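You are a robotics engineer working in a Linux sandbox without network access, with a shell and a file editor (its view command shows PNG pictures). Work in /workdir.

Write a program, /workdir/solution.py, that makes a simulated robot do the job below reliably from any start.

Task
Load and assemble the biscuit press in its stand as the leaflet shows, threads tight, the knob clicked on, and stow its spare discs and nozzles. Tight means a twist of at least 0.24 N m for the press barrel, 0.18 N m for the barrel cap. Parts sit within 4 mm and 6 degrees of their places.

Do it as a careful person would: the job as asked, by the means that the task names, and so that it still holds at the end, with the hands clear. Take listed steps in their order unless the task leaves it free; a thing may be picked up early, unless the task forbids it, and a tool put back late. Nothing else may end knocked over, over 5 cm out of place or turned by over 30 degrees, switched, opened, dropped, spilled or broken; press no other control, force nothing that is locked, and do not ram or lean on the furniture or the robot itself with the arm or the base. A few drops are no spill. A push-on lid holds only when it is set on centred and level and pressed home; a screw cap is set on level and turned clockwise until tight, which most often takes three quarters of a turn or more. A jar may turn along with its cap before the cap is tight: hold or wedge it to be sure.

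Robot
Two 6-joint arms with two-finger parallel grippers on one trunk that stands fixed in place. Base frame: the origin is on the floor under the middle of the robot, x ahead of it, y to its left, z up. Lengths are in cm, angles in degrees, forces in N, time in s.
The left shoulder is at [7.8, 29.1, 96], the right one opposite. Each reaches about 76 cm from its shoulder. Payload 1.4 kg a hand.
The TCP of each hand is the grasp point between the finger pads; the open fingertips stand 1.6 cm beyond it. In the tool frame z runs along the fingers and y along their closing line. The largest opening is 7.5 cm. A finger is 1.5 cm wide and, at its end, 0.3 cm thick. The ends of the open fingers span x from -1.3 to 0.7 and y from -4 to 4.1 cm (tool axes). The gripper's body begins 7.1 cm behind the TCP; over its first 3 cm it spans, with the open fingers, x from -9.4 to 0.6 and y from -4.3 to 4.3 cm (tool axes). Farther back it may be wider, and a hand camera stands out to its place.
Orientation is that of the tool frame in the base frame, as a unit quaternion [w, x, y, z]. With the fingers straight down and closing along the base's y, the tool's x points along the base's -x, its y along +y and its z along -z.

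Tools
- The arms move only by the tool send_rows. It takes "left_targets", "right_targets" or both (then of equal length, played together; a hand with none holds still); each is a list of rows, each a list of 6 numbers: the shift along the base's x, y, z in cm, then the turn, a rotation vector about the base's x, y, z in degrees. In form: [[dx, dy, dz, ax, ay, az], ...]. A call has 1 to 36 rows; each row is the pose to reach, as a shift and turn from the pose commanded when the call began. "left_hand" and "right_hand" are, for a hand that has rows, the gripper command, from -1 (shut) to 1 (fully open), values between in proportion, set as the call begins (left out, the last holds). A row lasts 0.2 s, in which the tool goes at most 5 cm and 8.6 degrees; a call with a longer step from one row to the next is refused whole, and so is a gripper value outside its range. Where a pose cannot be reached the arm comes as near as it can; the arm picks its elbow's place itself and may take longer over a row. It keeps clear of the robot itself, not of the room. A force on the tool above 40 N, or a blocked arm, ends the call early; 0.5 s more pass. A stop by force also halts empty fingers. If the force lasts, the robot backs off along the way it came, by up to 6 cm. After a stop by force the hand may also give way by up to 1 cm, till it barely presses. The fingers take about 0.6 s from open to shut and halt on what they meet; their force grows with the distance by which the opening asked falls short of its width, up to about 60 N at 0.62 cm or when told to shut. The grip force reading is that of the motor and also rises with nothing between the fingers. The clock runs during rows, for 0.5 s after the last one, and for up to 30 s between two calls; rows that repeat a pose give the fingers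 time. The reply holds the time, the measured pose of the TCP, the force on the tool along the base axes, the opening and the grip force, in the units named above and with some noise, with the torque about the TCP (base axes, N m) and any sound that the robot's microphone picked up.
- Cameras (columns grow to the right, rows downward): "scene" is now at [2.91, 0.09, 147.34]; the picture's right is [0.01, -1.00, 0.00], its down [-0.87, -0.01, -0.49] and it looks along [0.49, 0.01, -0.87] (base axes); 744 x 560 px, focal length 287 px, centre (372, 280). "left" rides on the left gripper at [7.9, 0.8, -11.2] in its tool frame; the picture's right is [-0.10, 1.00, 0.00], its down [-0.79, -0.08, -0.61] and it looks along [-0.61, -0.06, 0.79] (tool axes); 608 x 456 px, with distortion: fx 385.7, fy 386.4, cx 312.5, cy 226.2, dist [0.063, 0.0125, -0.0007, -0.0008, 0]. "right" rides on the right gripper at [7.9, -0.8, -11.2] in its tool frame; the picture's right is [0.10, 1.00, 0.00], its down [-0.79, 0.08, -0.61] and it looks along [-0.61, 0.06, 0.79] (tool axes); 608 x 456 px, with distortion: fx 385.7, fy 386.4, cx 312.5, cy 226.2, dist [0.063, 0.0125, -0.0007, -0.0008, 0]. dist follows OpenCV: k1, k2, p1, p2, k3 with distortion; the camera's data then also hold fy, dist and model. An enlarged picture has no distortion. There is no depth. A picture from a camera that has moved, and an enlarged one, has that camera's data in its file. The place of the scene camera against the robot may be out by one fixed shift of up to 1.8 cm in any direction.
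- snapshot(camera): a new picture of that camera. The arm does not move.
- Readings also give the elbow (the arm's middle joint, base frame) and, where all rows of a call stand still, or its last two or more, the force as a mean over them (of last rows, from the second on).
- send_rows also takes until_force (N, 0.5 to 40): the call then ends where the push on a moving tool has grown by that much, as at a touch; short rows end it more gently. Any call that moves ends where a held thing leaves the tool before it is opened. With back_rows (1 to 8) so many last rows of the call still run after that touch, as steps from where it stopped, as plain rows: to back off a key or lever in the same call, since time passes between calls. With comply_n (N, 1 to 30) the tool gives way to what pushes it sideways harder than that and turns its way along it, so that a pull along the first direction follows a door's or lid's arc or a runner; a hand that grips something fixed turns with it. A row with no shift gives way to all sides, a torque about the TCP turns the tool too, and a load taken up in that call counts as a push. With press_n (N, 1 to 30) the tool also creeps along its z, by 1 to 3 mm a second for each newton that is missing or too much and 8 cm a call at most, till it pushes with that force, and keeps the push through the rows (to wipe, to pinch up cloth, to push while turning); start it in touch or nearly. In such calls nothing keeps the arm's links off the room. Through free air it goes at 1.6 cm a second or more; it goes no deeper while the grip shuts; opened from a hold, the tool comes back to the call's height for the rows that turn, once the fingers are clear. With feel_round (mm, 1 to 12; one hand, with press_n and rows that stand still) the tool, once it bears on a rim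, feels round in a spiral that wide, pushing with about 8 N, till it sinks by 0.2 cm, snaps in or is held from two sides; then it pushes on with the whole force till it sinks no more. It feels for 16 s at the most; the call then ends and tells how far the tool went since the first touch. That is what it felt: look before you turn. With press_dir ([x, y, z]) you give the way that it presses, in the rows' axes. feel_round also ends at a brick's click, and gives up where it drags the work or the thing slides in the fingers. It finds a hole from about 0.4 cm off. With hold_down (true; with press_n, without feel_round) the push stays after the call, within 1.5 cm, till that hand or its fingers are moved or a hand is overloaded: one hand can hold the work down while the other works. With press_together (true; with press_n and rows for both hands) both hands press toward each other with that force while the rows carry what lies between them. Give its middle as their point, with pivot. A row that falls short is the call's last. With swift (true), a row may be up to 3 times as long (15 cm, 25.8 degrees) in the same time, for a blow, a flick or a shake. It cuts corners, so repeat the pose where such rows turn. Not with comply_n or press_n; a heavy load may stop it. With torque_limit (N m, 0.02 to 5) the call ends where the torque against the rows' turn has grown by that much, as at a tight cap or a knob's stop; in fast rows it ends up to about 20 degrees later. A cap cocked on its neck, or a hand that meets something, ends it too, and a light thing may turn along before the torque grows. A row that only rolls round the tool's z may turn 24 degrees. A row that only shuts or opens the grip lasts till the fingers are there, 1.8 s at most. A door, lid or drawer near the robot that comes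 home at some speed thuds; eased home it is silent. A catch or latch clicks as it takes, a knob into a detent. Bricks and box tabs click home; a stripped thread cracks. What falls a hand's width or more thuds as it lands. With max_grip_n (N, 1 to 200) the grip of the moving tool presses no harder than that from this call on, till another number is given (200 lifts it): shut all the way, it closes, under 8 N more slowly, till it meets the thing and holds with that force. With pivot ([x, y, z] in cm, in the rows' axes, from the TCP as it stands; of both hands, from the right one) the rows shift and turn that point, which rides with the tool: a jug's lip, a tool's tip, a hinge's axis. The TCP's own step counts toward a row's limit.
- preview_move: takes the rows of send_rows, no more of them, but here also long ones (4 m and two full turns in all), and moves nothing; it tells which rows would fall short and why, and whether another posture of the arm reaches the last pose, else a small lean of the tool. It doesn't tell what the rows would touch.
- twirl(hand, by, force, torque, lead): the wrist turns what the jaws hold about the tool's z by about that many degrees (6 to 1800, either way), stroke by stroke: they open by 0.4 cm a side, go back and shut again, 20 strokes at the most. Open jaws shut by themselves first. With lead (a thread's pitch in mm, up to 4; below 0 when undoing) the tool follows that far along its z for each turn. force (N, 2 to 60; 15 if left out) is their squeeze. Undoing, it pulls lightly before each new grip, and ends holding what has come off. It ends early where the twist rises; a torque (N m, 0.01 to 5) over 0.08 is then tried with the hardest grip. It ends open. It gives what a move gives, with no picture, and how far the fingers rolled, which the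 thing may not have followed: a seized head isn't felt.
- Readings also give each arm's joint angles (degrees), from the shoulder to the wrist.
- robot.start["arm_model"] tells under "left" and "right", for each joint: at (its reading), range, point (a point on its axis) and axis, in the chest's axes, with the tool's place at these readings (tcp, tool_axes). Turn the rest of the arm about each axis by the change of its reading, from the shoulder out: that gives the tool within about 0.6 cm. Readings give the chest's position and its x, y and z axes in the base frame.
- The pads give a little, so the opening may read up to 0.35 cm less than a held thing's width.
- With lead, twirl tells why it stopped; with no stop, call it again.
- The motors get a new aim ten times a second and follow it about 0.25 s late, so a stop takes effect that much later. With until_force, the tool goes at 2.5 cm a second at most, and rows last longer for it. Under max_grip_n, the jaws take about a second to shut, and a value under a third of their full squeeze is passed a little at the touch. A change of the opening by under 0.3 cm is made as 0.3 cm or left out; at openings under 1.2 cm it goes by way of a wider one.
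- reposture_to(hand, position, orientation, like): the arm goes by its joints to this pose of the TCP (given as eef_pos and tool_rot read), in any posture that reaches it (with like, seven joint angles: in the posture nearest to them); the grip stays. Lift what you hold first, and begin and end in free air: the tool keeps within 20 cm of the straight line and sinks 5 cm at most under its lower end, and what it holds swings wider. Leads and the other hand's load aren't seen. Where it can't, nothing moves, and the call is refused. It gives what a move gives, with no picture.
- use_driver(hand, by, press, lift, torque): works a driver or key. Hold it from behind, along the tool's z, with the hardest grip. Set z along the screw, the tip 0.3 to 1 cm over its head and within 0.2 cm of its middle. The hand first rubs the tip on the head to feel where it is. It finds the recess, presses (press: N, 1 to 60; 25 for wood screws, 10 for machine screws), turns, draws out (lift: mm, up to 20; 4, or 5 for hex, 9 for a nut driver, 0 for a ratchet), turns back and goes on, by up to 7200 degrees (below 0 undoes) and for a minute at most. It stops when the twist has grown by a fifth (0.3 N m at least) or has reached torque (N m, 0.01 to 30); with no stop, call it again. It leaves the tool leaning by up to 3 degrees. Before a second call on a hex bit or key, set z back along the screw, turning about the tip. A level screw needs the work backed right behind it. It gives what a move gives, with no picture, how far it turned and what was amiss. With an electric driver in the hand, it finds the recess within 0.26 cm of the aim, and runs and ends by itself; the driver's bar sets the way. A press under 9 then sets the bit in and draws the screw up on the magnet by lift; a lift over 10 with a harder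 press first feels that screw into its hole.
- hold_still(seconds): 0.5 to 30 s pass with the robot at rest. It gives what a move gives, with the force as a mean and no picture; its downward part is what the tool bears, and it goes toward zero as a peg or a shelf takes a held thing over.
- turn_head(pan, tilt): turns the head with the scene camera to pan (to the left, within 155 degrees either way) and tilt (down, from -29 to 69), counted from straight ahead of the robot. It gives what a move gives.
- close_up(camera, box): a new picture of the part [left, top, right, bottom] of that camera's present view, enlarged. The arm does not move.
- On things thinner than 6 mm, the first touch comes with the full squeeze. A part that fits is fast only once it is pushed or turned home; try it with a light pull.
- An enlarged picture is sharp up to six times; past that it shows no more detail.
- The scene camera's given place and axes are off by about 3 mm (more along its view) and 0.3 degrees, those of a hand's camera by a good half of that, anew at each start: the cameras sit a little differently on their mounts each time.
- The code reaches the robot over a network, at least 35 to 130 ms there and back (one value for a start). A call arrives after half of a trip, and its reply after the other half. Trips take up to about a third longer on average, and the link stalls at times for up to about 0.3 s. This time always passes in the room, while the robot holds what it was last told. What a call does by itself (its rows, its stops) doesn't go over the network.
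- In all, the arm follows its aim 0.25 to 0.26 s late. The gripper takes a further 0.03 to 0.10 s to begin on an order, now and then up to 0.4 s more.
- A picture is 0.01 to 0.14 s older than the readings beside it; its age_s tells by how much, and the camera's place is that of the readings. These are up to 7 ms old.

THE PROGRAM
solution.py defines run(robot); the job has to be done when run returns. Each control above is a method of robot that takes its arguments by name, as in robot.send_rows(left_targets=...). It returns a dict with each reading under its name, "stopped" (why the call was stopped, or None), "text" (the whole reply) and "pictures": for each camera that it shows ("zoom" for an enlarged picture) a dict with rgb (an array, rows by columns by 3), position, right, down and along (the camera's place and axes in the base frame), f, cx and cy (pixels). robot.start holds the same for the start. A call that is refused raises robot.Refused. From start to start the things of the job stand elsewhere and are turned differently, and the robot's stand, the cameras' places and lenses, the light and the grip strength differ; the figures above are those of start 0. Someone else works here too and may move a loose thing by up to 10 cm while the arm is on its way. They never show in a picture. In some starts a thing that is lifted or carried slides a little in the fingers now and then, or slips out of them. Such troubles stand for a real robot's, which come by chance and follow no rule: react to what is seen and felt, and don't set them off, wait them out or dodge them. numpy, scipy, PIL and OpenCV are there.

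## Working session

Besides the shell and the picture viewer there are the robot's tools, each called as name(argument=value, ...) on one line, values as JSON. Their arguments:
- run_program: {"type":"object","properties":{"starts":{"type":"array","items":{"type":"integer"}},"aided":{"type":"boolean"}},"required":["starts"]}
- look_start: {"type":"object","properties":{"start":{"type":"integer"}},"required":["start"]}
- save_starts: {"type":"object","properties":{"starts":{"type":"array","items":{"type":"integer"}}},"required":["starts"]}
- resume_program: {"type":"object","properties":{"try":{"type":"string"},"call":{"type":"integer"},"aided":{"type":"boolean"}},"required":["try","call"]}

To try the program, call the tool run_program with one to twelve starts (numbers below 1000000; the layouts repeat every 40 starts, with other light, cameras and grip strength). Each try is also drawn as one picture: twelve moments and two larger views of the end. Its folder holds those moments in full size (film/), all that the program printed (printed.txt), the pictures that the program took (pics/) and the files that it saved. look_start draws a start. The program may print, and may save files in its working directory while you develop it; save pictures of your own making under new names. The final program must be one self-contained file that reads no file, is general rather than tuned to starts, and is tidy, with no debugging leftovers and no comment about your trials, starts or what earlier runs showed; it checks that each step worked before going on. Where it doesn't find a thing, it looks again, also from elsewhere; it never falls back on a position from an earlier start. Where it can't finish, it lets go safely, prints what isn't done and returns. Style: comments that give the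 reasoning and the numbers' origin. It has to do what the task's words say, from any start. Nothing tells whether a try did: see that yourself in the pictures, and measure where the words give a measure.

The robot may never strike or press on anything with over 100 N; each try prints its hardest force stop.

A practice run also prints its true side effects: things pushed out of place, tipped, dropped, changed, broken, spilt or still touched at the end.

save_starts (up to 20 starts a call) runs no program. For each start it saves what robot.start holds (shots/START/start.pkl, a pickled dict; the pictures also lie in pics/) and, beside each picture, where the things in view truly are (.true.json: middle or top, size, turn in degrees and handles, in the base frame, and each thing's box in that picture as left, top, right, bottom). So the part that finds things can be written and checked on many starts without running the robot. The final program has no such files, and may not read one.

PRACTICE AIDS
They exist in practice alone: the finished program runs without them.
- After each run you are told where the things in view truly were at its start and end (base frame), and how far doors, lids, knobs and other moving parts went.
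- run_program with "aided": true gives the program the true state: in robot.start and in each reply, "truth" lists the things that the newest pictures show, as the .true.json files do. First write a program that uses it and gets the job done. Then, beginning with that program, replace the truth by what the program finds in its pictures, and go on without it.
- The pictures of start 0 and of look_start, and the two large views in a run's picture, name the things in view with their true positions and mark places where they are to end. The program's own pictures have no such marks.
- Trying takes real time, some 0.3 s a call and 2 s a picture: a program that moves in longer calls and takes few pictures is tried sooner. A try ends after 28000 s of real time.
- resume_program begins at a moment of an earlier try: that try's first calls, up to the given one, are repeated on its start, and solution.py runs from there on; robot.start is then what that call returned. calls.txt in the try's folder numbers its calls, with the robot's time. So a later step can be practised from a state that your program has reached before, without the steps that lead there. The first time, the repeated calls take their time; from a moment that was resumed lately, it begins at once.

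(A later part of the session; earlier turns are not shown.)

run_program(starts=[236,237,239,207,212,233,221,238], aided=false)

```text
start 236: the program ran to its end; ended at 2315 s after 1079 calls; force stops 0; side effects: none; picture: runs/089_start236/film.png
truly, at the start (base frame, cm): press stand middle [48.3, 3.5, 74.9], turned 103.0 degrees; six-sided end ring middle [34.4, 24.9, 73.8], turned 137.0 degrees; pattern disc middle [41.7, -16.0, 75.4], turned -69.0 degrees; pattern disc middle [42.1, -23.7, 76.4], turned -69.0 degrees; chilled dough roll middle [32.1, 7.4, 75.9], turned 79.0 degrees; plunger middle [44.3, 21.9, 77.6], turned 94.0 degrees; piping nozzle middle [31.6, -2.9, 74.9], turned 124.0 degrees; piping nozzle middle [52.8, -15.6, 74.9], turned -147.0 degrees; press barrel middle [50.1, 33.0, 75.3], turned -64.0 degrees; barrel cap middle [40.2, 37.6, 73.7], turned -26.0 degrees; plunger knob middle [30.8, 35.6, 74.4], turned -25.0 degrees; saucer middle [32.1, 7.4, 73.6], turned 79.0 degrees; drying block middle [43.1, -19.6, 74.4], turned -69.0 degrees; pineapple biscuit middle [32.3, 53.6, 74.5], turned -70.0 degrees; pineapple biscuit middle [38.2, 53.6, 74.5], turned 170.0 degrees; pineapple biscuit middle [32.3, 59.5, 74.5], turned -110.0 degrees
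truly, at the end (base frame, cm): press stand middle [48.3, 3.5, 74.9], turned 103.0 degrees; six-sided end ring middle [49.6, -2.1, 76.0], turned 160.0 degrees; pattern disc middle [49.5, -2.1, 75.8], turned -86.0 degrees; pattern disc middle [44.5, -22.9, 76.4], turned -76.0 degrees; pattern disc middle [45.5, 5.3, 77.4], turned -82.0 degrees; chilled dough roll middle [49.6, -2.3, 78.5], turned 81.0 degrees; plunger middle [49.7, -2.1, 85.6], turned 80.0 degrees; piping nozzle middle [31.6, -2.9, 74.9], turned 124.0 degrees; piping nozzle middle [52.8, -15.6, 74.9], turned -147.0 degrees; press barrel middle [49.6, -2.1, 81.0], turned 110.0 degrees; barrel cap middle [49.6, -2.1, 85.8], turned -26.0 degrees; plunger knob middle [49.7, -2.1, 90.5], turned -24.0 degrees; pineapple biscuit middle [32.3, 53.6, 74.5], turned -70.0 degrees; pineapple biscuit middle [32.3, 59.5, 74.5], turned -110.0 degrees; pineapple biscuit middle [38.2, 53.6, 74.5], turned 170.0 degrees; biscuit sheet middle [35.3, 59.5, 73.4], turned -90.0 degrees
At the yellow disc: the fingers did not close on the yellow disc.
At the yellow disc: the fingers did not close on the yellow disc.
At the yellow disc: the fingers did not close on the yellow disc.
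At the yellow disc: the fingers did not close on the yellow disc.
At the yellow disc: the fingers did not close on the yellow disc.
At the yellow disc: the fingers did not close on the yellow disc.
At the yellow disc: the fingers did not close on the yellow disc.
At the yellow disc: the fingers did not close on the yellow disc.
At the yellow disc: the fingers did not close on the yellow disc.
At the yellow disc: the fingers did not close on the yellow disc.
Not done: yellow disc, first nozzle, second nozzle.

start 237: the program ran to its end; ended at 2275 s after 1072 calls; force stops 0; side effects: none; picture: runs/089_start237/film.png
truly, at the start (base frame, cm): press stand middle [49.1, -12.1, 74.9], turned -91.0 degrees; six-sided end ring middle [64.4, 24.8, 73.8], turned 132.0 degrees; pattern disc middle [52.3, -32.1, 75.4], turned -88.0 degrees; chilled dough roll middle [37.6, -10.4, 75.9], turned 87.0 degrees; plunger middle [36.0, 4.2, 77.6], turned 130.0 degrees; piping nozzle middle [37.8, -18.3, 74.9], turned 154.0 degrees; piping nozzle middle [44.8, -27.2, 74.9], turned -153.0 degrees; press barrel middle [58.3, -6.1, 75.3], turned 82.0 degrees; barrel cap middle [46.1, 15.9, 73.7], turned -166.0 degrees; plunger knob middle [57.8, 7.1, 74.4], turned 179.0 degrees; saucer middle [37.6, -10.4, 73.6], turned 87.0 degrees; drying block middle [52.5, -35.9, 74.4], turned -88.0 degrees; pineapple biscuit middle [37.4, 38.6, 74.5], turned -70.0 degrees; pineapple biscuit middle [43.2, 38.6, 74.5], turned 170.0 degrees; pineapple biscuit middle [37.4, 44.5, 74.5], turned -110.0 degrees; biscuit sheet middle [40.3, 44.5, 73.4], turned -90.0 degrees
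truly, at the end (base frame, cm): press stand middle [49.1, -12.1, 74.9], turned -91.0 degrees; six-sided end ring middle [49.1, -6.2, 76.0], turned 30.0 degrees; pattern disc middle [49.1, -6.3, 75.8], turned -48.0 degrees; pattern disc middle [46.6, -14.4, 77.4], turned -91.0 degrees; pattern disc middle [51.3, -14.8, 77.4], turned -89.0 degrees; chilled dough roll middle [49.2, -6.2, 78.5], turned 132.0 degrees; plunger middle [49.0, -6.2, 85.6], turned 114.0 degrees; piping nozzle middle [51.3, -20.4, 77.1], turned 155.0 degrees; piping nozzle middle [46.6, -20.4, 77.1], turned -142.0 degrees; press barrel middle [49.1, -6.2, 81.0], turned 68.0 degrees; barrel cap middle [49.1, -6.2, 85.8], turned 128.0 degrees; plunger knob middle [49.0, -6.2, 90.5], turned 160.0 degrees; pineapple biscuit middle [37.4, 44.5, 74.5], turned -110.0 degrees; pineapple biscuit middle [37.4, 50.4, 74.5], turned -150.0 degrees; pineapple biscuit middle [37.4, 38.6, 74.5], turned -70.0 degrees; biscuit sheet middle [40.3, 44.5, 73.4], turned -90.0 degrees
At the ring: the fingers did not close on the ring.
At the barrel: the barrel does not find its thread.
The press is assembled.

start 239: the simulator could not run this start; take another

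start 207: the simulator could not run this start; take another

start 212: the program ran to its end; ended at 3825 s after 982 calls; force stops 0; side effects: none; picture: runs/089_start212/film.png
truly, at the start (base frame, cm): press stand middle [53.5, -7.7, 74.9], turned -83.0 degrees; six-sided end ring middle [70.8, 20.1, 73.8], turned 93.0 degrees; pattern disc middle [51.1, -26.1, 75.4], turned -107.0 degrees; pattern disc middle [50.9, -33.7, 76.4], turned -107.0 degrees; pattern disc middle [46.7, -32.4, 76.4], turned -107.0 degrees; chilled dough roll middle [41.2, 0.3, 75.9], turned 92.0 degrees; plunger middle [56.1, 13.2, 77.6], turned 69.0 degrees; piping nozzle middle [38.3, -15.9, 74.9], turned 35.0 degrees; piping nozzle middle [60.6, -21.9, 74.9], turned 72.0 degrees; press barrel middle [55.5, 29.0, 75.3], turned 84.0 degrees; barrel cap middle [47.3, 17.3, 73.7], turned -111.0 degrees; plunger knob middle [38.1, 23.4, 74.4], turned 178.0 degrees; saucer middle [41.2, 0.3, 73.6], turned 92.0 degrees; pineapple biscuit middle [37.4, 43.6, 74.5], turned -70.0 degrees; pineapple biscuit middle [43.2, 43.6, 74.5], turned 170.0 degrees; drying block middle [49.9, -29.7, 74.4], turned -107.0 degrees
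truly, at the end (base frame, cm): press stand middle [53.5, -7.6, 74.9], turned -83.0 degrees; six-sided end ring middle [44.6, -3.4, 73.8], turned 93.0 degrees; pattern disc middle [44.5, -3.4, 73.6], turned -166.0 degrees; pattern disc middle [50.9, -33.7, 76.4], turned -107.0 degrees; pattern disc middle [46.7, -32.4, 76.4], turned -107.0 degrees; chilled dough roll middle [44.6, -3.3, 76.3], turned 76.0 degrees; plunger middle [56.1, 13.2, 77.6], turned 69.0 degrees; piping nozzle middle [38.3, -15.9, 74.9], turned 35.0 degrees; piping nozzle middle [60.6, -21.9, 74.9], turned 72.0 degrees; press barrel middle [44.6, -3.4, 78.8], turned -140.0 degrees; barrel cap middle [47.3, 17.3, 73.7], turned -111.0 degrees; plunger knob middle [38.1, 23.4, 74.4], turned 178.0 degrees; pineapple biscuit middle [37.4, 49.5, 74.5], turned -110.0 degrees; pineapple biscuit middle [37.4, 43.6, 74.5], turned -70.0 degrees; pineapple biscuit middle [37.4, 55.4, 74.5], turned -150.0 degrees; biscuit sheet middle [40.3, 49.5, 73.4], turned -90.0 degrees
At the dough: the dough is not seen in its place.
At the dough: the dough is nowhere to be seen.
At the dough: the dough is nowhere to be seen.
At the dough: the dough is nowhere to be seen.
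At the dough: the dough is nowhere to be seen.
At the dough: the dough is nowhere to be seen.
At the dough: the dough is nowhere to be seen.
At the dough: the dough is nowhere to be seen.
At the dough: the dough is nowhere to be seen.
At the dough: the dough is nowhere to be seen.
Not done: dough, plunger, cap, knob, blue disc, yellow disc, first nozzle, second nozzle.

start 233: the program ran to its end; ended at 1482 s after 674 calls; force stops 0; side effects: none; picture: runs/089_start233/film.png
truly, at the start (base frame, cm): press stand middle [36.9, 2.5, 74.9], turned -80.0 degrees; six-sided end ring middle [20.9, 34.7, 73.8], turned 132.0 degrees; pattern disc middle [37.2, -13.9, 75.4], turned -85.0 degrees; pattern disc middle [40.0, -20.9, 76.4], turned -85.0 degrees; pattern disc middle [35.6, -21.3, 76.4], turned -85.0 degrees; chilled dough roll middle [23.5, 14.1, 75.9], turned 104.0 degrees; plunger middle [37.6, 26.5, 77.6], turned -166.0 degrees; piping nozzle middle [32.1, 18.6, 74.9], turned -116.0 degrees; piping nozzle middle [29.8, -16.2, 74.9], turned -169.0 degrees; press barrel middle [43.4, 40.0, 75.3], turned -61.0 degrees; barrel cap middle [41.0, 18.9, 73.7], turned -179.0 degrees; plunger knob middle [57.0, 30.5, 74.4], turned -160.0 degrees; saucer middle [23.5, 14.1, 73.6], turned 104.0 degrees; drying block middle [37.6, -17.6, 74.4], turned -85.0 degrees; leaflet middle [57.9, 4.3, 86.3], turned -90.0 degrees; pineapple biscuit middle [28.2, 53.6, 74.5], turned 170.0 degrees
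truly, at the end (base frame, cm): press stand middle [37.0, 2.5, 74.9], turned -81.0 degrees; six-sided end ring middle [36.0, 8.2, 76.0], turned 99.0 degrees; pattern disc middle [36.0, 8.2, 75.8], turned -51.0 degrees; pattern disc middle [35.2, -0.3, 77.4], turned -83.0 degrees; pattern disc middle [39.6, 0.6, 77.4], turned -78.0 degrees; chilled dough roll middle [36.1, 8.2, 78.5], turned 41.0 degrees; plunger middle [36.0, 8.2, 85.6], turned 169.0 degrees; piping nozzle middle [36.0, -5.9, 77.1], turned -126.0 degrees; piping nozzle middle [40.8, -5.3, 77.1], turned -170.0 degrees; press barrel middle [36.0, 8.2, 81.0], turned 55.0 degrees; barrel cap middle [36.0, 8.2, 85.8], turned -140.0 degrees; plunger knob middle [36.0, 8.2, 90.5], turned 156.0 degrees; pineapple biscuit middle [22.3, 53.6, 74.5], turned -70.0 degrees; pineapple biscuit middle [28.2, 53.6, 74.5], turned 170.0 degrees; pineapple biscuit middle [22.3, 59.5, 74.5], turned -110.0 degrees; pineapple biscuit middle [28.2, 59.5, 74.5], turned 130.0 degrees
At the ring: the ring is not where it was.
The press is assembled.

start 221: the program ran to its end; ended at 1518 s after 677 calls; force stops 0; side effects: none; picture: runs/089_start221/film.png
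truly, at the start (base frame, cm): press stand middle [40.6, 2.1, 74.9], turned -91.0 degrees; six-sided end ring middle [54.3, 37.2, 73.8], turned 98.0 degrees; pattern disc middle [42.4, -15.4, 75.4], turned -91.0 degrees; pattern disc middle [44.4, -22.7, 76.4], turned -91.0 degrees; pattern disc middle [40.0, -22.6, 76.4], turned -91.0 degrees; chilled dough roll middle [28.7, 10.1, 75.9], turned 79.0 degrees; plunger middle [33.0, 36.5, 77.6], turned 7.0 degrees; piping nozzle middle [27.8, -10.1, 74.9], turned 106.0 degrees; piping nozzle middle [29.7, 22.9, 74.9], turned -152.0 degrees; press barrel middle [48.3, 22.1, 75.3], turned -112.0 degrees; barrel cap middle [39.7, 26.3, 73.7], turned -175.0 degrees; plunger knob middle [49.3, 13.2, 74.4], turned 11.0 degrees; saucer middle [28.7, 10.1, 73.6], turned 79.0 degrees; drying block middle [42.3, -19.2, 74.4], turned -91.0 degrees; pineapple biscuit middle [33.2, 53.6, 74.5], turned 170.0 degrees; pineapple biscuit middle [27.4, 53.6, 74.5], turned -70.0 degrees
truly, at the end (base frame, cm): press stand middle [40.6, 2.2, 74.9], turned -91.0 degrees; six-sided end ring middle [40.8, 8.0, 76.0], turned 29.0 degrees; pattern disc middle [38.0, -0.1, 77.4], turned -89.0 degrees; pattern disc middle [42.8, -0.2, 77.4], turned -88.0 degrees; chilled dough roll middle [40.8, 8.1, 78.5], turned 78.0 degrees; plunger middle [40.8, 8.0, 85.6], turned -102.0 degrees; piping nozzle middle [42.9, -6.0, 77.1], turned 65.0 degrees; piping nozzle middle [38.1, -6.0, 77.1], turned 96.0 degrees; press barrel middle [40.8, 8.0, 81.0], turned 52.0 degrees; barrel cap middle [40.8, 8.0, 85.8], turned 172.0 degrees; plunger knob middle [40.8, 8.0, 90.5], turned 0.0 degrees; pineapple biscuit middle [27.4, 53.6, 74.5], turned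 -70.0 degrees; pineapple biscuit middle [33.2, 53.6, 74.5], turned 170.0 degrees; pineapple biscuit middle [27.4, 59.5, 74.5], turned -110.0 degrees; pineapple biscuit middle [33.2, 59.5, 74.5], turned 130.0 degrees; biscuit sheet middle [30.3, 59.5, 73.4], turned -90.0 degrees
The press is assembled.

start 238: the program ran to its end; ended at 3624 s after 960 calls; force stops 0; side effects: none; picture: runs/089_start238/film.png
truly, at the start (base frame, cm): press stand middle [54.3, -6.8, 74.9], turned -79.0 degrees; six-sided end ring middle [38.3, -8.5, 73.8], turned 123.0 degrees; pattern disc middle [46.4, -27.2, 75.4], turned -98.0 degrees; pattern disc middle [47.4, -34.8, 76.4], turned -98.0 degrees; pattern disc middle [43.0, -34.1, 76.4], turned -98.0 degrees; chilled dough roll middle [39.1, 1.4, 75.9], turned 90.0 degrees; plunger middle [45.4, 29.5, 77.6], turned 105.0 degrees; piping nozzle middle [59.4, -26.6, 74.9], turned 31.0 degrees; piping nozzle middle [35.9, -17.1, 74.9], turned -16.0 degrees; press barrel middle [50.3, 11.9, 75.3], turned -146.0 degrees; barrel cap middle [37.6, 26.3, 73.7], turned 137.0 degrees; plunger knob middle [59.3, 26.6, 74.4], turned -168.0 degrees; saucer middle [39.1, 1.4, 73.6], turned 90.0 degrees; drying block middle [45.8, -31.0, 74.4], turned -98.0 degrees; pineapple biscuit middle [37.4, 43.6, 74.5], turned -70.0 degrees; pineapple biscuit middle [43.2, 43.6, 74.5], turned 170.0 degrees
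truly, at the end (base frame, cm): press stand middle [54.3, -6.8, 74.9], turned -80.0 degrees; six-sided end ring middle [59.8, 6.9, 73.8], turned -52.0 degrees; pattern disc middle [59.7, 6.8, 73.6], turned -3.0 degrees; pattern disc middle [47.4, -34.8, 76.4], turned -98.0 degrees; pattern disc middle [43.0, -34.1, 76.4], turned -98.0 degrees; chilled dough roll middle [59.6, 6.8, 76.3], turned -127.0 degrees; plunger middle [45.4, 29.5, 77.6], turned 105.0 degrees; piping nozzle middle [59.4, -26.6, 74.9], turned 31.0 degrees; piping nozzle middle [35.9, -17.1, 74.9], turned -16.0 degrees; press barrel middle [59.8, 6.9, 78.8], turned -33.0 degrees; barrel cap middle [37.6, 26.3, 73.7], turned 137.0 degrees; plunger knob middle [59.3, 26.6, 74.4], turned -168.0 degrees; pineapple biscuit middle [37.4, 49.5, 74.5], turned -110.0 degrees; pineapple biscuit middle [37.4, 43.6, 74.5], turned -70.0 degrees; pineapple biscuit middle [37.4, 55.4, 74.5], turned -150.0 degrees; biscuit sheet middle [40.3, 49.5, 73.4], turned -90.0 degrees
At the dough: the dough is not seen in its place.
At the dough: the dough is nowhere to be seen.
At the dough: the dough is nowhere to be seen.
At the dough: the dough is nowhere to be seen.
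At the dough: the dough is nowhere to be seen.
At the dough: the dough is nowhere to be seen.
At the dough: the dough is nowhere to be seen.
At the dough: the dough is nowhere to be seen.
At the dough: the dough is nowhere to be seen.
At the dough: the dough is nowhere to be seen.
Not done: dough, plunger, cap, knob, blue disc, yellow disc, first nozzle, second nozzle.
```

```bash
cd /workdir; ls runs | tail -12; cat runs/089_start212/printed.txt | head -40; wc -l src/*; grep -n "" runs/089_start212/calls.txt | sed -n 1,5p
```

```text
088_start68
088_start72
088_start74
088_start75
089_start207
089_start212
089_start221
089_start233
089_start236
089_start237
089_start238
089_start239
At the dough: the dough is not seen in its place.
At the dough: the dough is nowhere to be seen.
At the dough: the dough is nowhere to be seen.
At the dough: the dough is nowhere to be seen.
At the dough: the dough is nowhere to be seen.
At the dough: the dough is nowhere to be seen.
At the dough: the dough is nowhere to be seen.
At the dough: the dough is nowhere to be seen.
At the dough: the dough is nowhere to be seen.
At the dough: the dough is nowhere to be seen.
Not done: dough, plunger, cap, knob, blue disc, yellow disc, first nozzle, second nozzle.
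   102 src/a_geometry.py
   113 src/b_shapes.py
   342 src/c_vision.py
   162 src/d_parts.py
   266 src/e_arm.py
   185 src/f_plan.py
   136 src/g_survey.py
   355 src/h_world.py
   296 src/i_handle.py
   460 src/j_job.py
  2417 total
1:1 0.8 s reposture_to
2:2 4.1 s send_rows
3:3 4.9 s reposture_to
4:4 8.2 s send_rows
5:5 9.3 s turn_head
```

View /workdir/runs/089_start212/film.png

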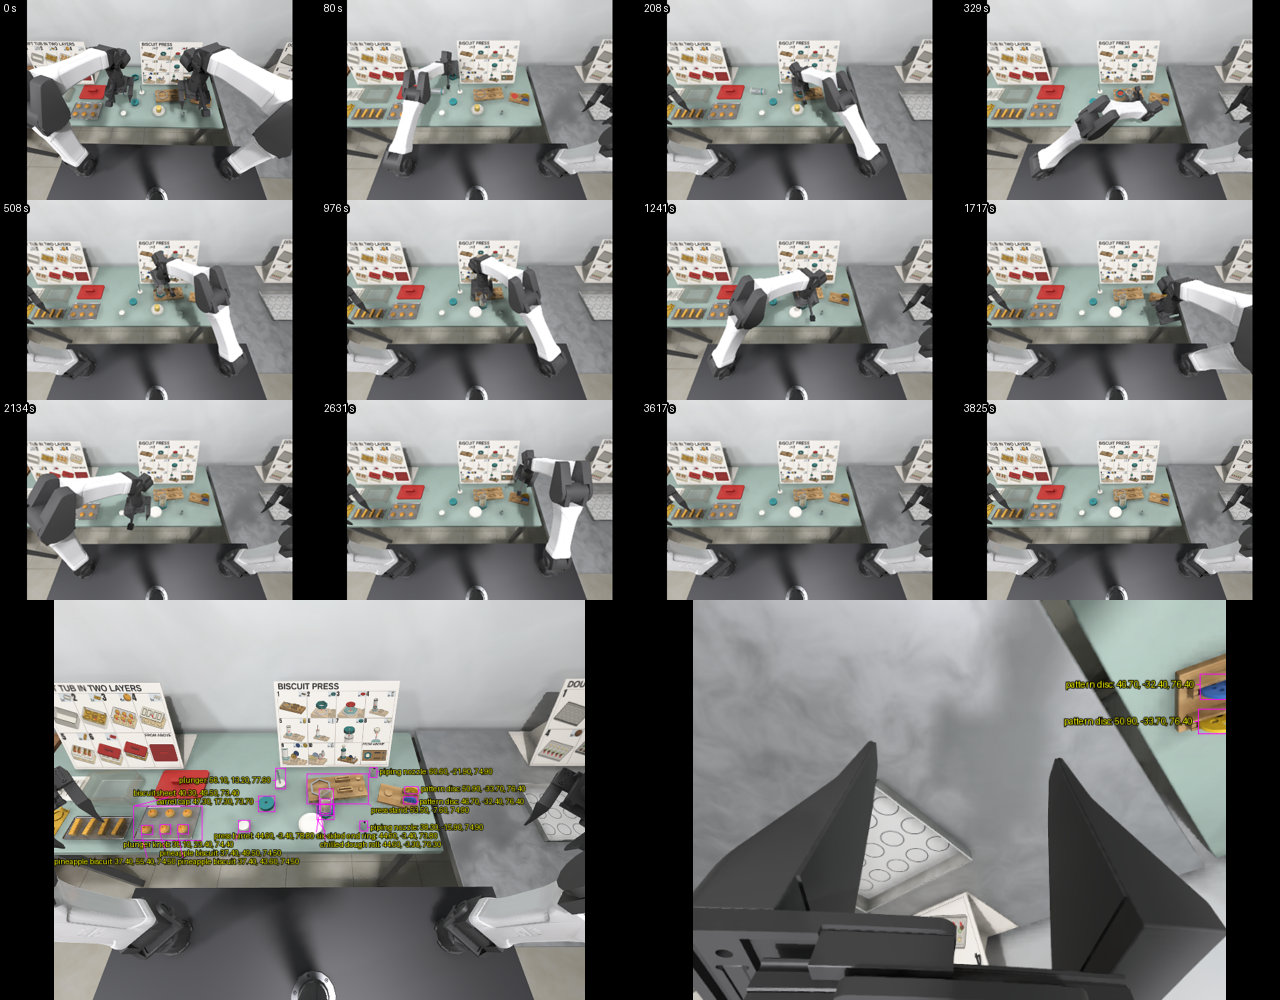

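```bash
cd /workdir; cat src/i_handle.py
```

```text
# ---------------------------------------------------------------------------
# Handling: picking a part up, and setting it down or into its place.
# ---------------------------------------------------------------------------

HOVER = 4.0         # a hand stops this far above its work to look


def spiral(count, pitch):
    """The shift for a further try at a hole. The tries spread evenly, like the seeds in a sunflower."""
    return about(2, 137.5 * count) @ X * pitch * np.sqrt(count)


class Grasp:
    """One way to move a part: the arm, the tool's pose in the part's frame, the opening that the part
    asks for, and the part's pose where it is let go."""

    def __init__(self, arm, grip, width, target, cost):
        self.arm, self.grip, self.width, self.target, self.cost = arm, grip, width, target, cost


class Handler(World):
    """Plans and makes the moves of single parts."""

    def grip_costs(self, arm, poses, grips, opening, rise, bodies):
        """What each grip costs on a part at each pose, there and on the way up from there."""
        tools, balls = poses[:, None] @ grips, hand_balls(opening)
        costs = self.room.cost(arm, tools, balls, bodies) + (angle_from_down(tools[..., :3, 2]) / 31) ** 2
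        for height in (1.5, rise):
            fine = np.isfinite(costs)
            above = drawn_up(tools[fine], height)
            blind = self.room.open_view(arm, above, tools[fine][:, :3, 3]) < 8
            costs[fine] += 0.4 * self.room.cost(arm, above, balls, bodies) + 1.5 * blind
        return costs

    def plan(self, part, source, targets, rise, choice, target_costs=0.0):
        """The best grasp that takes a part from the source pose to one of the targets by one of a choice of grips,
        or None. The part's symmetry leaves the hand's direction free at either end, so each is chosen by itself."""
        (grips, costs, width), alike = choice, likenesses(part)
        sources, ends = source @ alike, (np.array(targets)[:, None] @ alike).reshape(-1, 4, 4)
        best, others, opening = None, self.room.bodies(part), min(width + 2, FULL_OPENING)
        for arm in self.arms:
            take = self.grip_costs(arm, sources, grips, opening, HOVER + 1, others + [Body(part.solids, source)])
            fine = np.isfinite(take)
            take[fine] += 0.4 * self.room.cost(arm, (sources[:, None] @ grips)[fine], hand_balls(width), others)      # once shut
            usable = np.isfinite(take).any(0)
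            if not usable.any():
                continue
            put = self.grip_costs(arm, ends, grips[usable], width + 0.8, rise, others)
            put += np.repeat(np.broadcast_to(target_costs, len(targets)), len(alike))[:, None]
            total = costs[usable] + take[:, usable].min(0) + put.min(0)
            k = total.argmin()
            if np.isfinite(total[k]) and (best is None or total[k] < best.cost):
                grip = grips[usable][k]
                swings = np.nan_to_num(cdist(arm.solve(sources @ grip), arm.solve(ends @ grip)))
                pairs = take[:, usable][:, k, None] + put[:, k] + 0.001 * swings        # among equals, the shortest way
                first, last = np.unravel_index(pairs.argmin(), pairs.shape)
                best = Grasp(arm, alike[first] @ grip, width, ends[last] @ inv(alike[first]), total[k])
        return best

    def free_spots(self, part):
        """Upright poses on bare table, well apart from each other and from all things."""
        room = self.room
        xy = np.stack(np.meshgrid(np.arange(24, 62, 2.0), np.arange(-36, 42, 2.0)), -1).reshape(-1, 2)
        points = np.c_[xy, np.full(len(xy), room.table + 0.3)]
        gaps = [gaps_to(body, points, np.zeros(len(xy))) for body in room.bodies(part)]
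        space = np.min(gaps + [room.look_up(room.bare, xy)], axis=0)
        worth = np.minimum(space - part.radius, 5) - 0.06 * norm(xy - (part.middle + self.stand.middle)[:2] / 2, axis=1)
        worth[space < part.radius + 1.2] = -np.inf
        spots = []
        while len(spots) < 14 and np.isfinite(worth.max()):
            spots.append(pose((*xy[worth.argmax()], room.table)))
            worth[norm(xy - spots[-1][:2, 3], axis=1) < 7] = -np.inf
        return spots

    def pedestal(self):
        rack = self.parts["drying block"]
        return [] if rack.pose is None else [rack.pose @ pose((*PEDESTAL, 2.2))]

    def lies_flat(self, part, T):
        """Whether a part is a disc that lies face down, and not on the pedestal, which its rim overhangs."""
        return part.height < 0.5 and abs(T[2, 2]) > 0.97 and all(norm((T - top)[:3, 3]) > 1.5 for top in self.pedestal())

    def grip_choices(self, part, T, target):
        """The kinds of grip, best first, in which a part at pose T can be set into its place."""
        lying_down = abs(T[2, 2]) < 0.7
        if self.lies_flat(part, T):
            return [flat_grips(part)]
        if abs(target[2, 2]) < 0.5:     # the pads square up a disc best by its faces
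            return [face_grips(part)] * int(lying_down) + [rim_grips(part, 135)]
        # A barrel that is held askew can't be set on its thread level enough.
        return [] if lying_down and part.name == "barrel" else [rim_grips(part, 45)]

    def stage(self, part, target, rise):
        """Stands a part upright on a free spot from which a hand can take it on to the target.
        Where no hand can do that in one go, turns it over or lays it on its side in a way that makes it possible."""
        def cost(source, end, height, choice):
            return getattr(self.plan(part, source, [end], height, choice), "cost", np.inf)

        spots = self.free_spots(part) + self.pedestal() * (part.name in ("blue disc", "yellow disc"))
        onward = np.array([cost(spot, target, rise, self.grip_choices(part, spot, target)[0]) for spot in spots])
        anyhow = flat_grips(part) if self.lies_flat(part, part.pose) else rim_grips(part, 172.5, anywhere=True)
        grasp = self.plan(part, part.pose, spots, HOVER, anyhow, onward) if spots else None
        if grasp is None and part.tilt > 120 and np.isfinite(onward).any():
            return self.turn_over(part, anyhow, np.array(spots), onward)
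        sides = [(spots[k] @ upright((0, 0, 0), yaw) @ rest, k) for k in np.argsort(onward)[:5] for yaw in range(0, 360, 45)
                 for rest in resting_poses(part) if abs(rest[2, 2]) < 0.5]
        if grasp is None and sides:
            further = [onward[k] + cost(side, spots[k], HOVER, rim_grips(part, 75, anywhere=True)) for side, k in sides]
            grasp = self.plan(part, part.pose, [side for side, _ in sides], HOVER, anyhow, np.minimum(further, 60))
        if grasp is None:
            raise Failure(f"no hand can take the {part.name} where it lies")
        self.pick(part, grasp)
        self.set_down(grasp.arm, grasp.target)

    def meeting(self, giver, taker, spots, onward):
        """Plans how one hand holds out its load, top first, for the other to stand it on one of some spots.
        Returns the load's pose in the air, the taker's grip, and the load's pose on the spot."""
        part, others, alike = giver.load, self.room.bodies(), likenesses(giver.load)
        grips, costs, width = rim_grips(part, 45)
        grips, balls, ends = grips[costs == 0], hand_balls(width + 2), (spots[:, None] @ alike).reshape(-1, 4, 4)
        put = self.grip_costs(taker, ends, grips, width + 1.6, HOVER, others) + np.repeat(onward, len(alike))[:, None]
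        # The taker's fingers have to pass between the giver's.
        gaps = np.array([[(cdist(apply(giver.hold @ spin @ grip, balls[:, :3]), balls[:, :3]) - balls[:, 3] - balls[:, 3:]).min()
                          for grip in grips] for spin in alike])
        spin, grip = np.nonzero((gaps > 0.3) & (gaps > gaps.max(0) - 0.3))
        holds = alike[spin] @ grips[grip]
        places = np.concatenate([pose((x, 4 * giver.side, self.room.table + z), about(2, yaw * giver.side) @ about(1, 90))
                                 @ upright((0, 0, 0), np.arange(0, 360, 15))
                                 for x, z, yaw in product((30, 38), (18, 26), (60, 90, 120))])
        total = 1 / gaps[spin, grip] + put.min(0)[grip]
        for back in (pose(), pose(-6 * Z)):
            total = total + self.room.cost(giver, places @ inv(giver.hold) @ back, balls, others, 3)[:, None]
            total += self.room.cost(taker, places[:, None] @ holds @ back, balls, others, 3)
        if not np.isfinite(total).any():
            raise Failure(f"the hands cannot pass the {part.name} between them")
        place, k = np.unravel_index(total.argmin(), total.shape)
        return places[place], holds[k], ends[put[:, grip[k]].argmin()] @ inv(alike[spin[k]])

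    def turn_over(self, part, choice, spots, onward):
        """Turns over a part that lies upside down, by passing it from one hand to the other."""
        grasp = self.plan(part, part.pose, [part.pose], HOVER, choice)
        if grasp is None:
            raise Failure(f"no hand can take the {part.name} where it lies")
        self.pick(part, grasp)
        giver, taker = grasp.arm, self.other(grasp.arm)
        place, grip, spot = self.meeting(giver, taker, spots, onward)
        self.bring(giver, place @ inv(giver.hold))
        self.sight_load(giver, self.picture(giver.name))
        self.keep_still(giver)
        part.held = False       # to the other hand it is now a thing that stands in the room
        try:
            taker.set_fingers(part.width + 2)
            self.bring(taker, part.pose @ grip @ pose(-6 * Z))
            for back in (2.5, 0, 0):
                self.sight(taker, self.picture(taker.name), part, spread(0.2 + 0.1 * back, 1.5), 0.6 + 0.2 * back)
                taker.settle(part.pose @ grip @ pose(-back * Z), tolerance=(0.15, 0.2))
            self.close_on(taker, part, part.width)
            taker.taken_from = spot
        finally:
            spare = giver if taker.load else taker
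            spare.load, part.held = None, True
            self.keep_still(self.other(spare))
            spare.set_fingers(part.width + 2)
            spare.line(spare.tool() @ pose(-6 * Z), 0.8)
            self.park(spare)
            self.room.busy = {}
        self.set_down(taker, spot)

    def set_down(self, arm, target):
        """Stands the load on the table or the pedestal, and lets go."""
        part = arm.load
        self.bring(arm, lifted(target, 2.5) @ inv(arm.hold))
        self.sight_load(arm, self.picture(arm.name))
        arm.settle(lifted(target, 0.8) @ inv(arm.hold), tolerance=(0.15, 0.4))
        self.lower(arm, lifted(target, -0.3) @ inv(arm.hold))
        self.release(arm, arm.opening + 1.6, HOVER)
        part.pose = pose((*part.pose[:2, 3], target[2, 3]), target[:3, :3])

    def sight_loose(self, arm, picture, part, shift, reach):
        """Fits a part that stands free; whatever it stands on is taken to have moved with it."""
        before = part.pose
        found = self.sight(arm, picture, part, lying(shift, 8, 0.3 if part.tilt < 5 or part.name == "barrel" else 2), reach)
        for other in self.room.bodies(part):
            if part.carrier and part.carrier in (other, other.carrier):
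                other.pose = pose((part.pose - before)[:3, 3] * (1, 1, 0)) @ other.pose
        return found

    def close_in(self, part, grasp):
        """Brings the open fingers round a part, guided by the hand's camera. Tells whether a last look still shows it there."""
        arm = grasp.arm

        def hover_and_look(shift, reach):
            self.bring(arm, drawn_up(part.pose @ grasp.grip, HOVER + 1))
            return self.sight_loose(arm, self.picture(arm.name), part, shift, reach)

        arm.set_fingers(min(grasp.width + 2, FULL_OPENING))
        too_flat = angle_from_down((part.pose @ grasp.grip @ arm.mount)[:3, 2]) > 55       # no view to measure by
        if too_flat or not hover_and_look(1.0, 2.5):
            if not any(self.sight_loose(arm, picture, part, 1.0, 2.5) for picture in self.views(arm, part.middle, 24, 2)):
                part.not_at.append(part.middle)
                raise Failure(f"the {part.name} is not where it was")
            arm.set_fingers(min(grasp.width + 2, FULL_OPENING))
            hover_and_look(0.3, 0.8)
        arm.settle(drawn_up(part.pose @ grasp.grip, 2.5), tolerance=(0.15, 0.4))
        arm.line(part.pose @ grasp.grip, 0.6)
        return self.sight_loose(arm, self.picture(arm.name), part, 0.3, 0.8) or too_flat

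    def pick(self, part, grasp):
        """Takes a part in a planned grasp and lifts it."""
        arm = grasp.arm
        if not self.close_in(part, grasp):      # someone may just have moved it
            arm.rise(HOVER + 1)
            self.close_in(part, grasp)
        arm.settle(part.pose @ grasp.grip, tolerance=(0.1, 0.15))
        if self.lies_flat(part, part.pose):        # its rim is only 4 mm high, so the fingertips feel for what it lies on
            self.lower(arm, lifted(part.pose @ grasp.grip, -0.25))
        self.close_on(arm, part, grasp.width)
        arm.rise(HOVER)

    def close_on(self, arm, part, width):
        """Shuts the fingers, and makes sure by their force and opening that they hold the part."""
        with suppress(Stopped):     # when the dough yields, the robot may take it for lost
            arm.set_fingers(part.shut, part.squeeze)
        # The pads give, so the opening reads up to 0.35 cm less than the width.
        least = 0 if part.shut else max(width - 0.4, width / 2)
        if arm.read("finger_force") < 2 or not least < arm.opening < width + 0.3:
            raise Failure(f"the fingers did not close on the {part.name}")
        # The pads centre the part between them.
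        arm.hold = inv(arm.tool()) @ part.pose
        arm.hold[1, 3] -= apply(arm.hold, Z * part.grip)[1]
        arm.load, arm.taken_from, arm.held_width = part, part.pose, arm.opening
        part.held, part.seat, part.carrier, part.laid_out = True, None, None, None

    def release(self, arm, opening, rise):
        part = arm.load
        part.pose, part.held, arm.load = arm.tool() @ arm.hold, False, None
        arm.set_fingers(min(opening, FULL_OPENING), part.squeeze)
        arm.rise(rise)

    def lower(self, arm, tool, rim=0.0, hop=0.07):
        """Lowers the hand in short steps until it is at the pose tool or bears on something, and returns
        the height that is left. Above a rim of the given height the wrist keeps the load over its goal.
        Should it hang on that rim, it hops along a spiral: sliding would only drag the loose work along."""
        foot = arm.hold[:3, 3] if arm.load else TIP
        goal, hops, stuck, lowest = apply(tool, foot), 0, 0, np.inf
        while True:
            height = apply(arm.tool(), foot)[2] - goal[2]
            stuck, lowest = (0, height) if height < lowest - 0.1 else (stuck + 1, lowest)
            bears, inside = stuck > 1 and arm.touches or stuck > 3, height < max(rim - 0.6, 0.3)
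            if height < 0.05 or bears and (inside or rim < 0.5 or hops == 6):
                return height
            rise = -min(0.5 if inside else 0.3, height + 0.1) - 0.25 * stuck      # a stuck joint needs a longer pull
            if bears:
                hops, lowest, rise = hops + 1, np.inf, max(0.5, rim + 0.3 - height)
            wander = spiral(hops, hop)
            if inside:
                arm.line(pose(wander + Z * (height + rise)) @ tool, 0.25)
            else:
                arm.follow([arm.by_wrist(arm.solve(lifted(arm.tool(), rise)), foot, goal + wander)])

    def aim(self, arm, seat, height, receiver):
        """Brings the load over its seat at a height, correcting by what the hand's camera sees of both.
        Returns the seat, moved to where the part that receives the load is seen to be."""
        part, above = arm.load, lifted(seat, height + 1.5) @ inv(arm.hold)
        self.bring(arm, self.look_out(arm, self.stand.pose @ above, seat, receiver))
        received = receiver is None or receiver.name == "barrel"        # its clear wall hardly shows from above
        for look in range(4):
            picture = self.picture(arm.name)
            if not self.sight_stand(arm, picture) and not look:
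                if not any(self.sight_stand(arm, view) for view in self.views(arm, self.stand.middle, 32, 2)):
                    raise Failure("the stand is not where it was")
                self.bring(arm, self.stand.pose @ above)
                continue
            if receiver:
                lean = (0.8, 0.8, 1) if receiver.name == "plunger" else 0.3
                if self.sight(arm, picture, receiver, spread((0.05, 0.05, 0.03), lean), 0.4):
                    receiver.seat, received = inv(self.stand.pose) @ receiver.pose, True
                seat = pose(np.r_[apply(receiver.seat, Z * receiver.height)[:2], seat[2, 3]], seat[:3, :3])
            self.sight_load(arm, picture)
            target = lifted(self.stand.pose @ seat, height)
            miss = (part.pose - target)[:3, 3]
            if norm(miss[:2]) > 1.5:
                arm.line(lifted(target, 1) @ inv(arm.hold))
            arm.settle(target @ inv(arm.hold), arm.hold[:3, 3], (0.1, 0.3))
            if look and norm(miss) < 0.5:
                break
        if not received:
            raise Failure(f"the {receiver.name} is not seen in its place")
        return seat

    def gauge(self, arm):
        """Looks at the stand and the load together. Returns the picture, and whether it shows the load."""
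        picture = self.picture(arm.name)
        self.sight_stand(arm, picture)
        return picture, self.sight_load(arm, picture)
```

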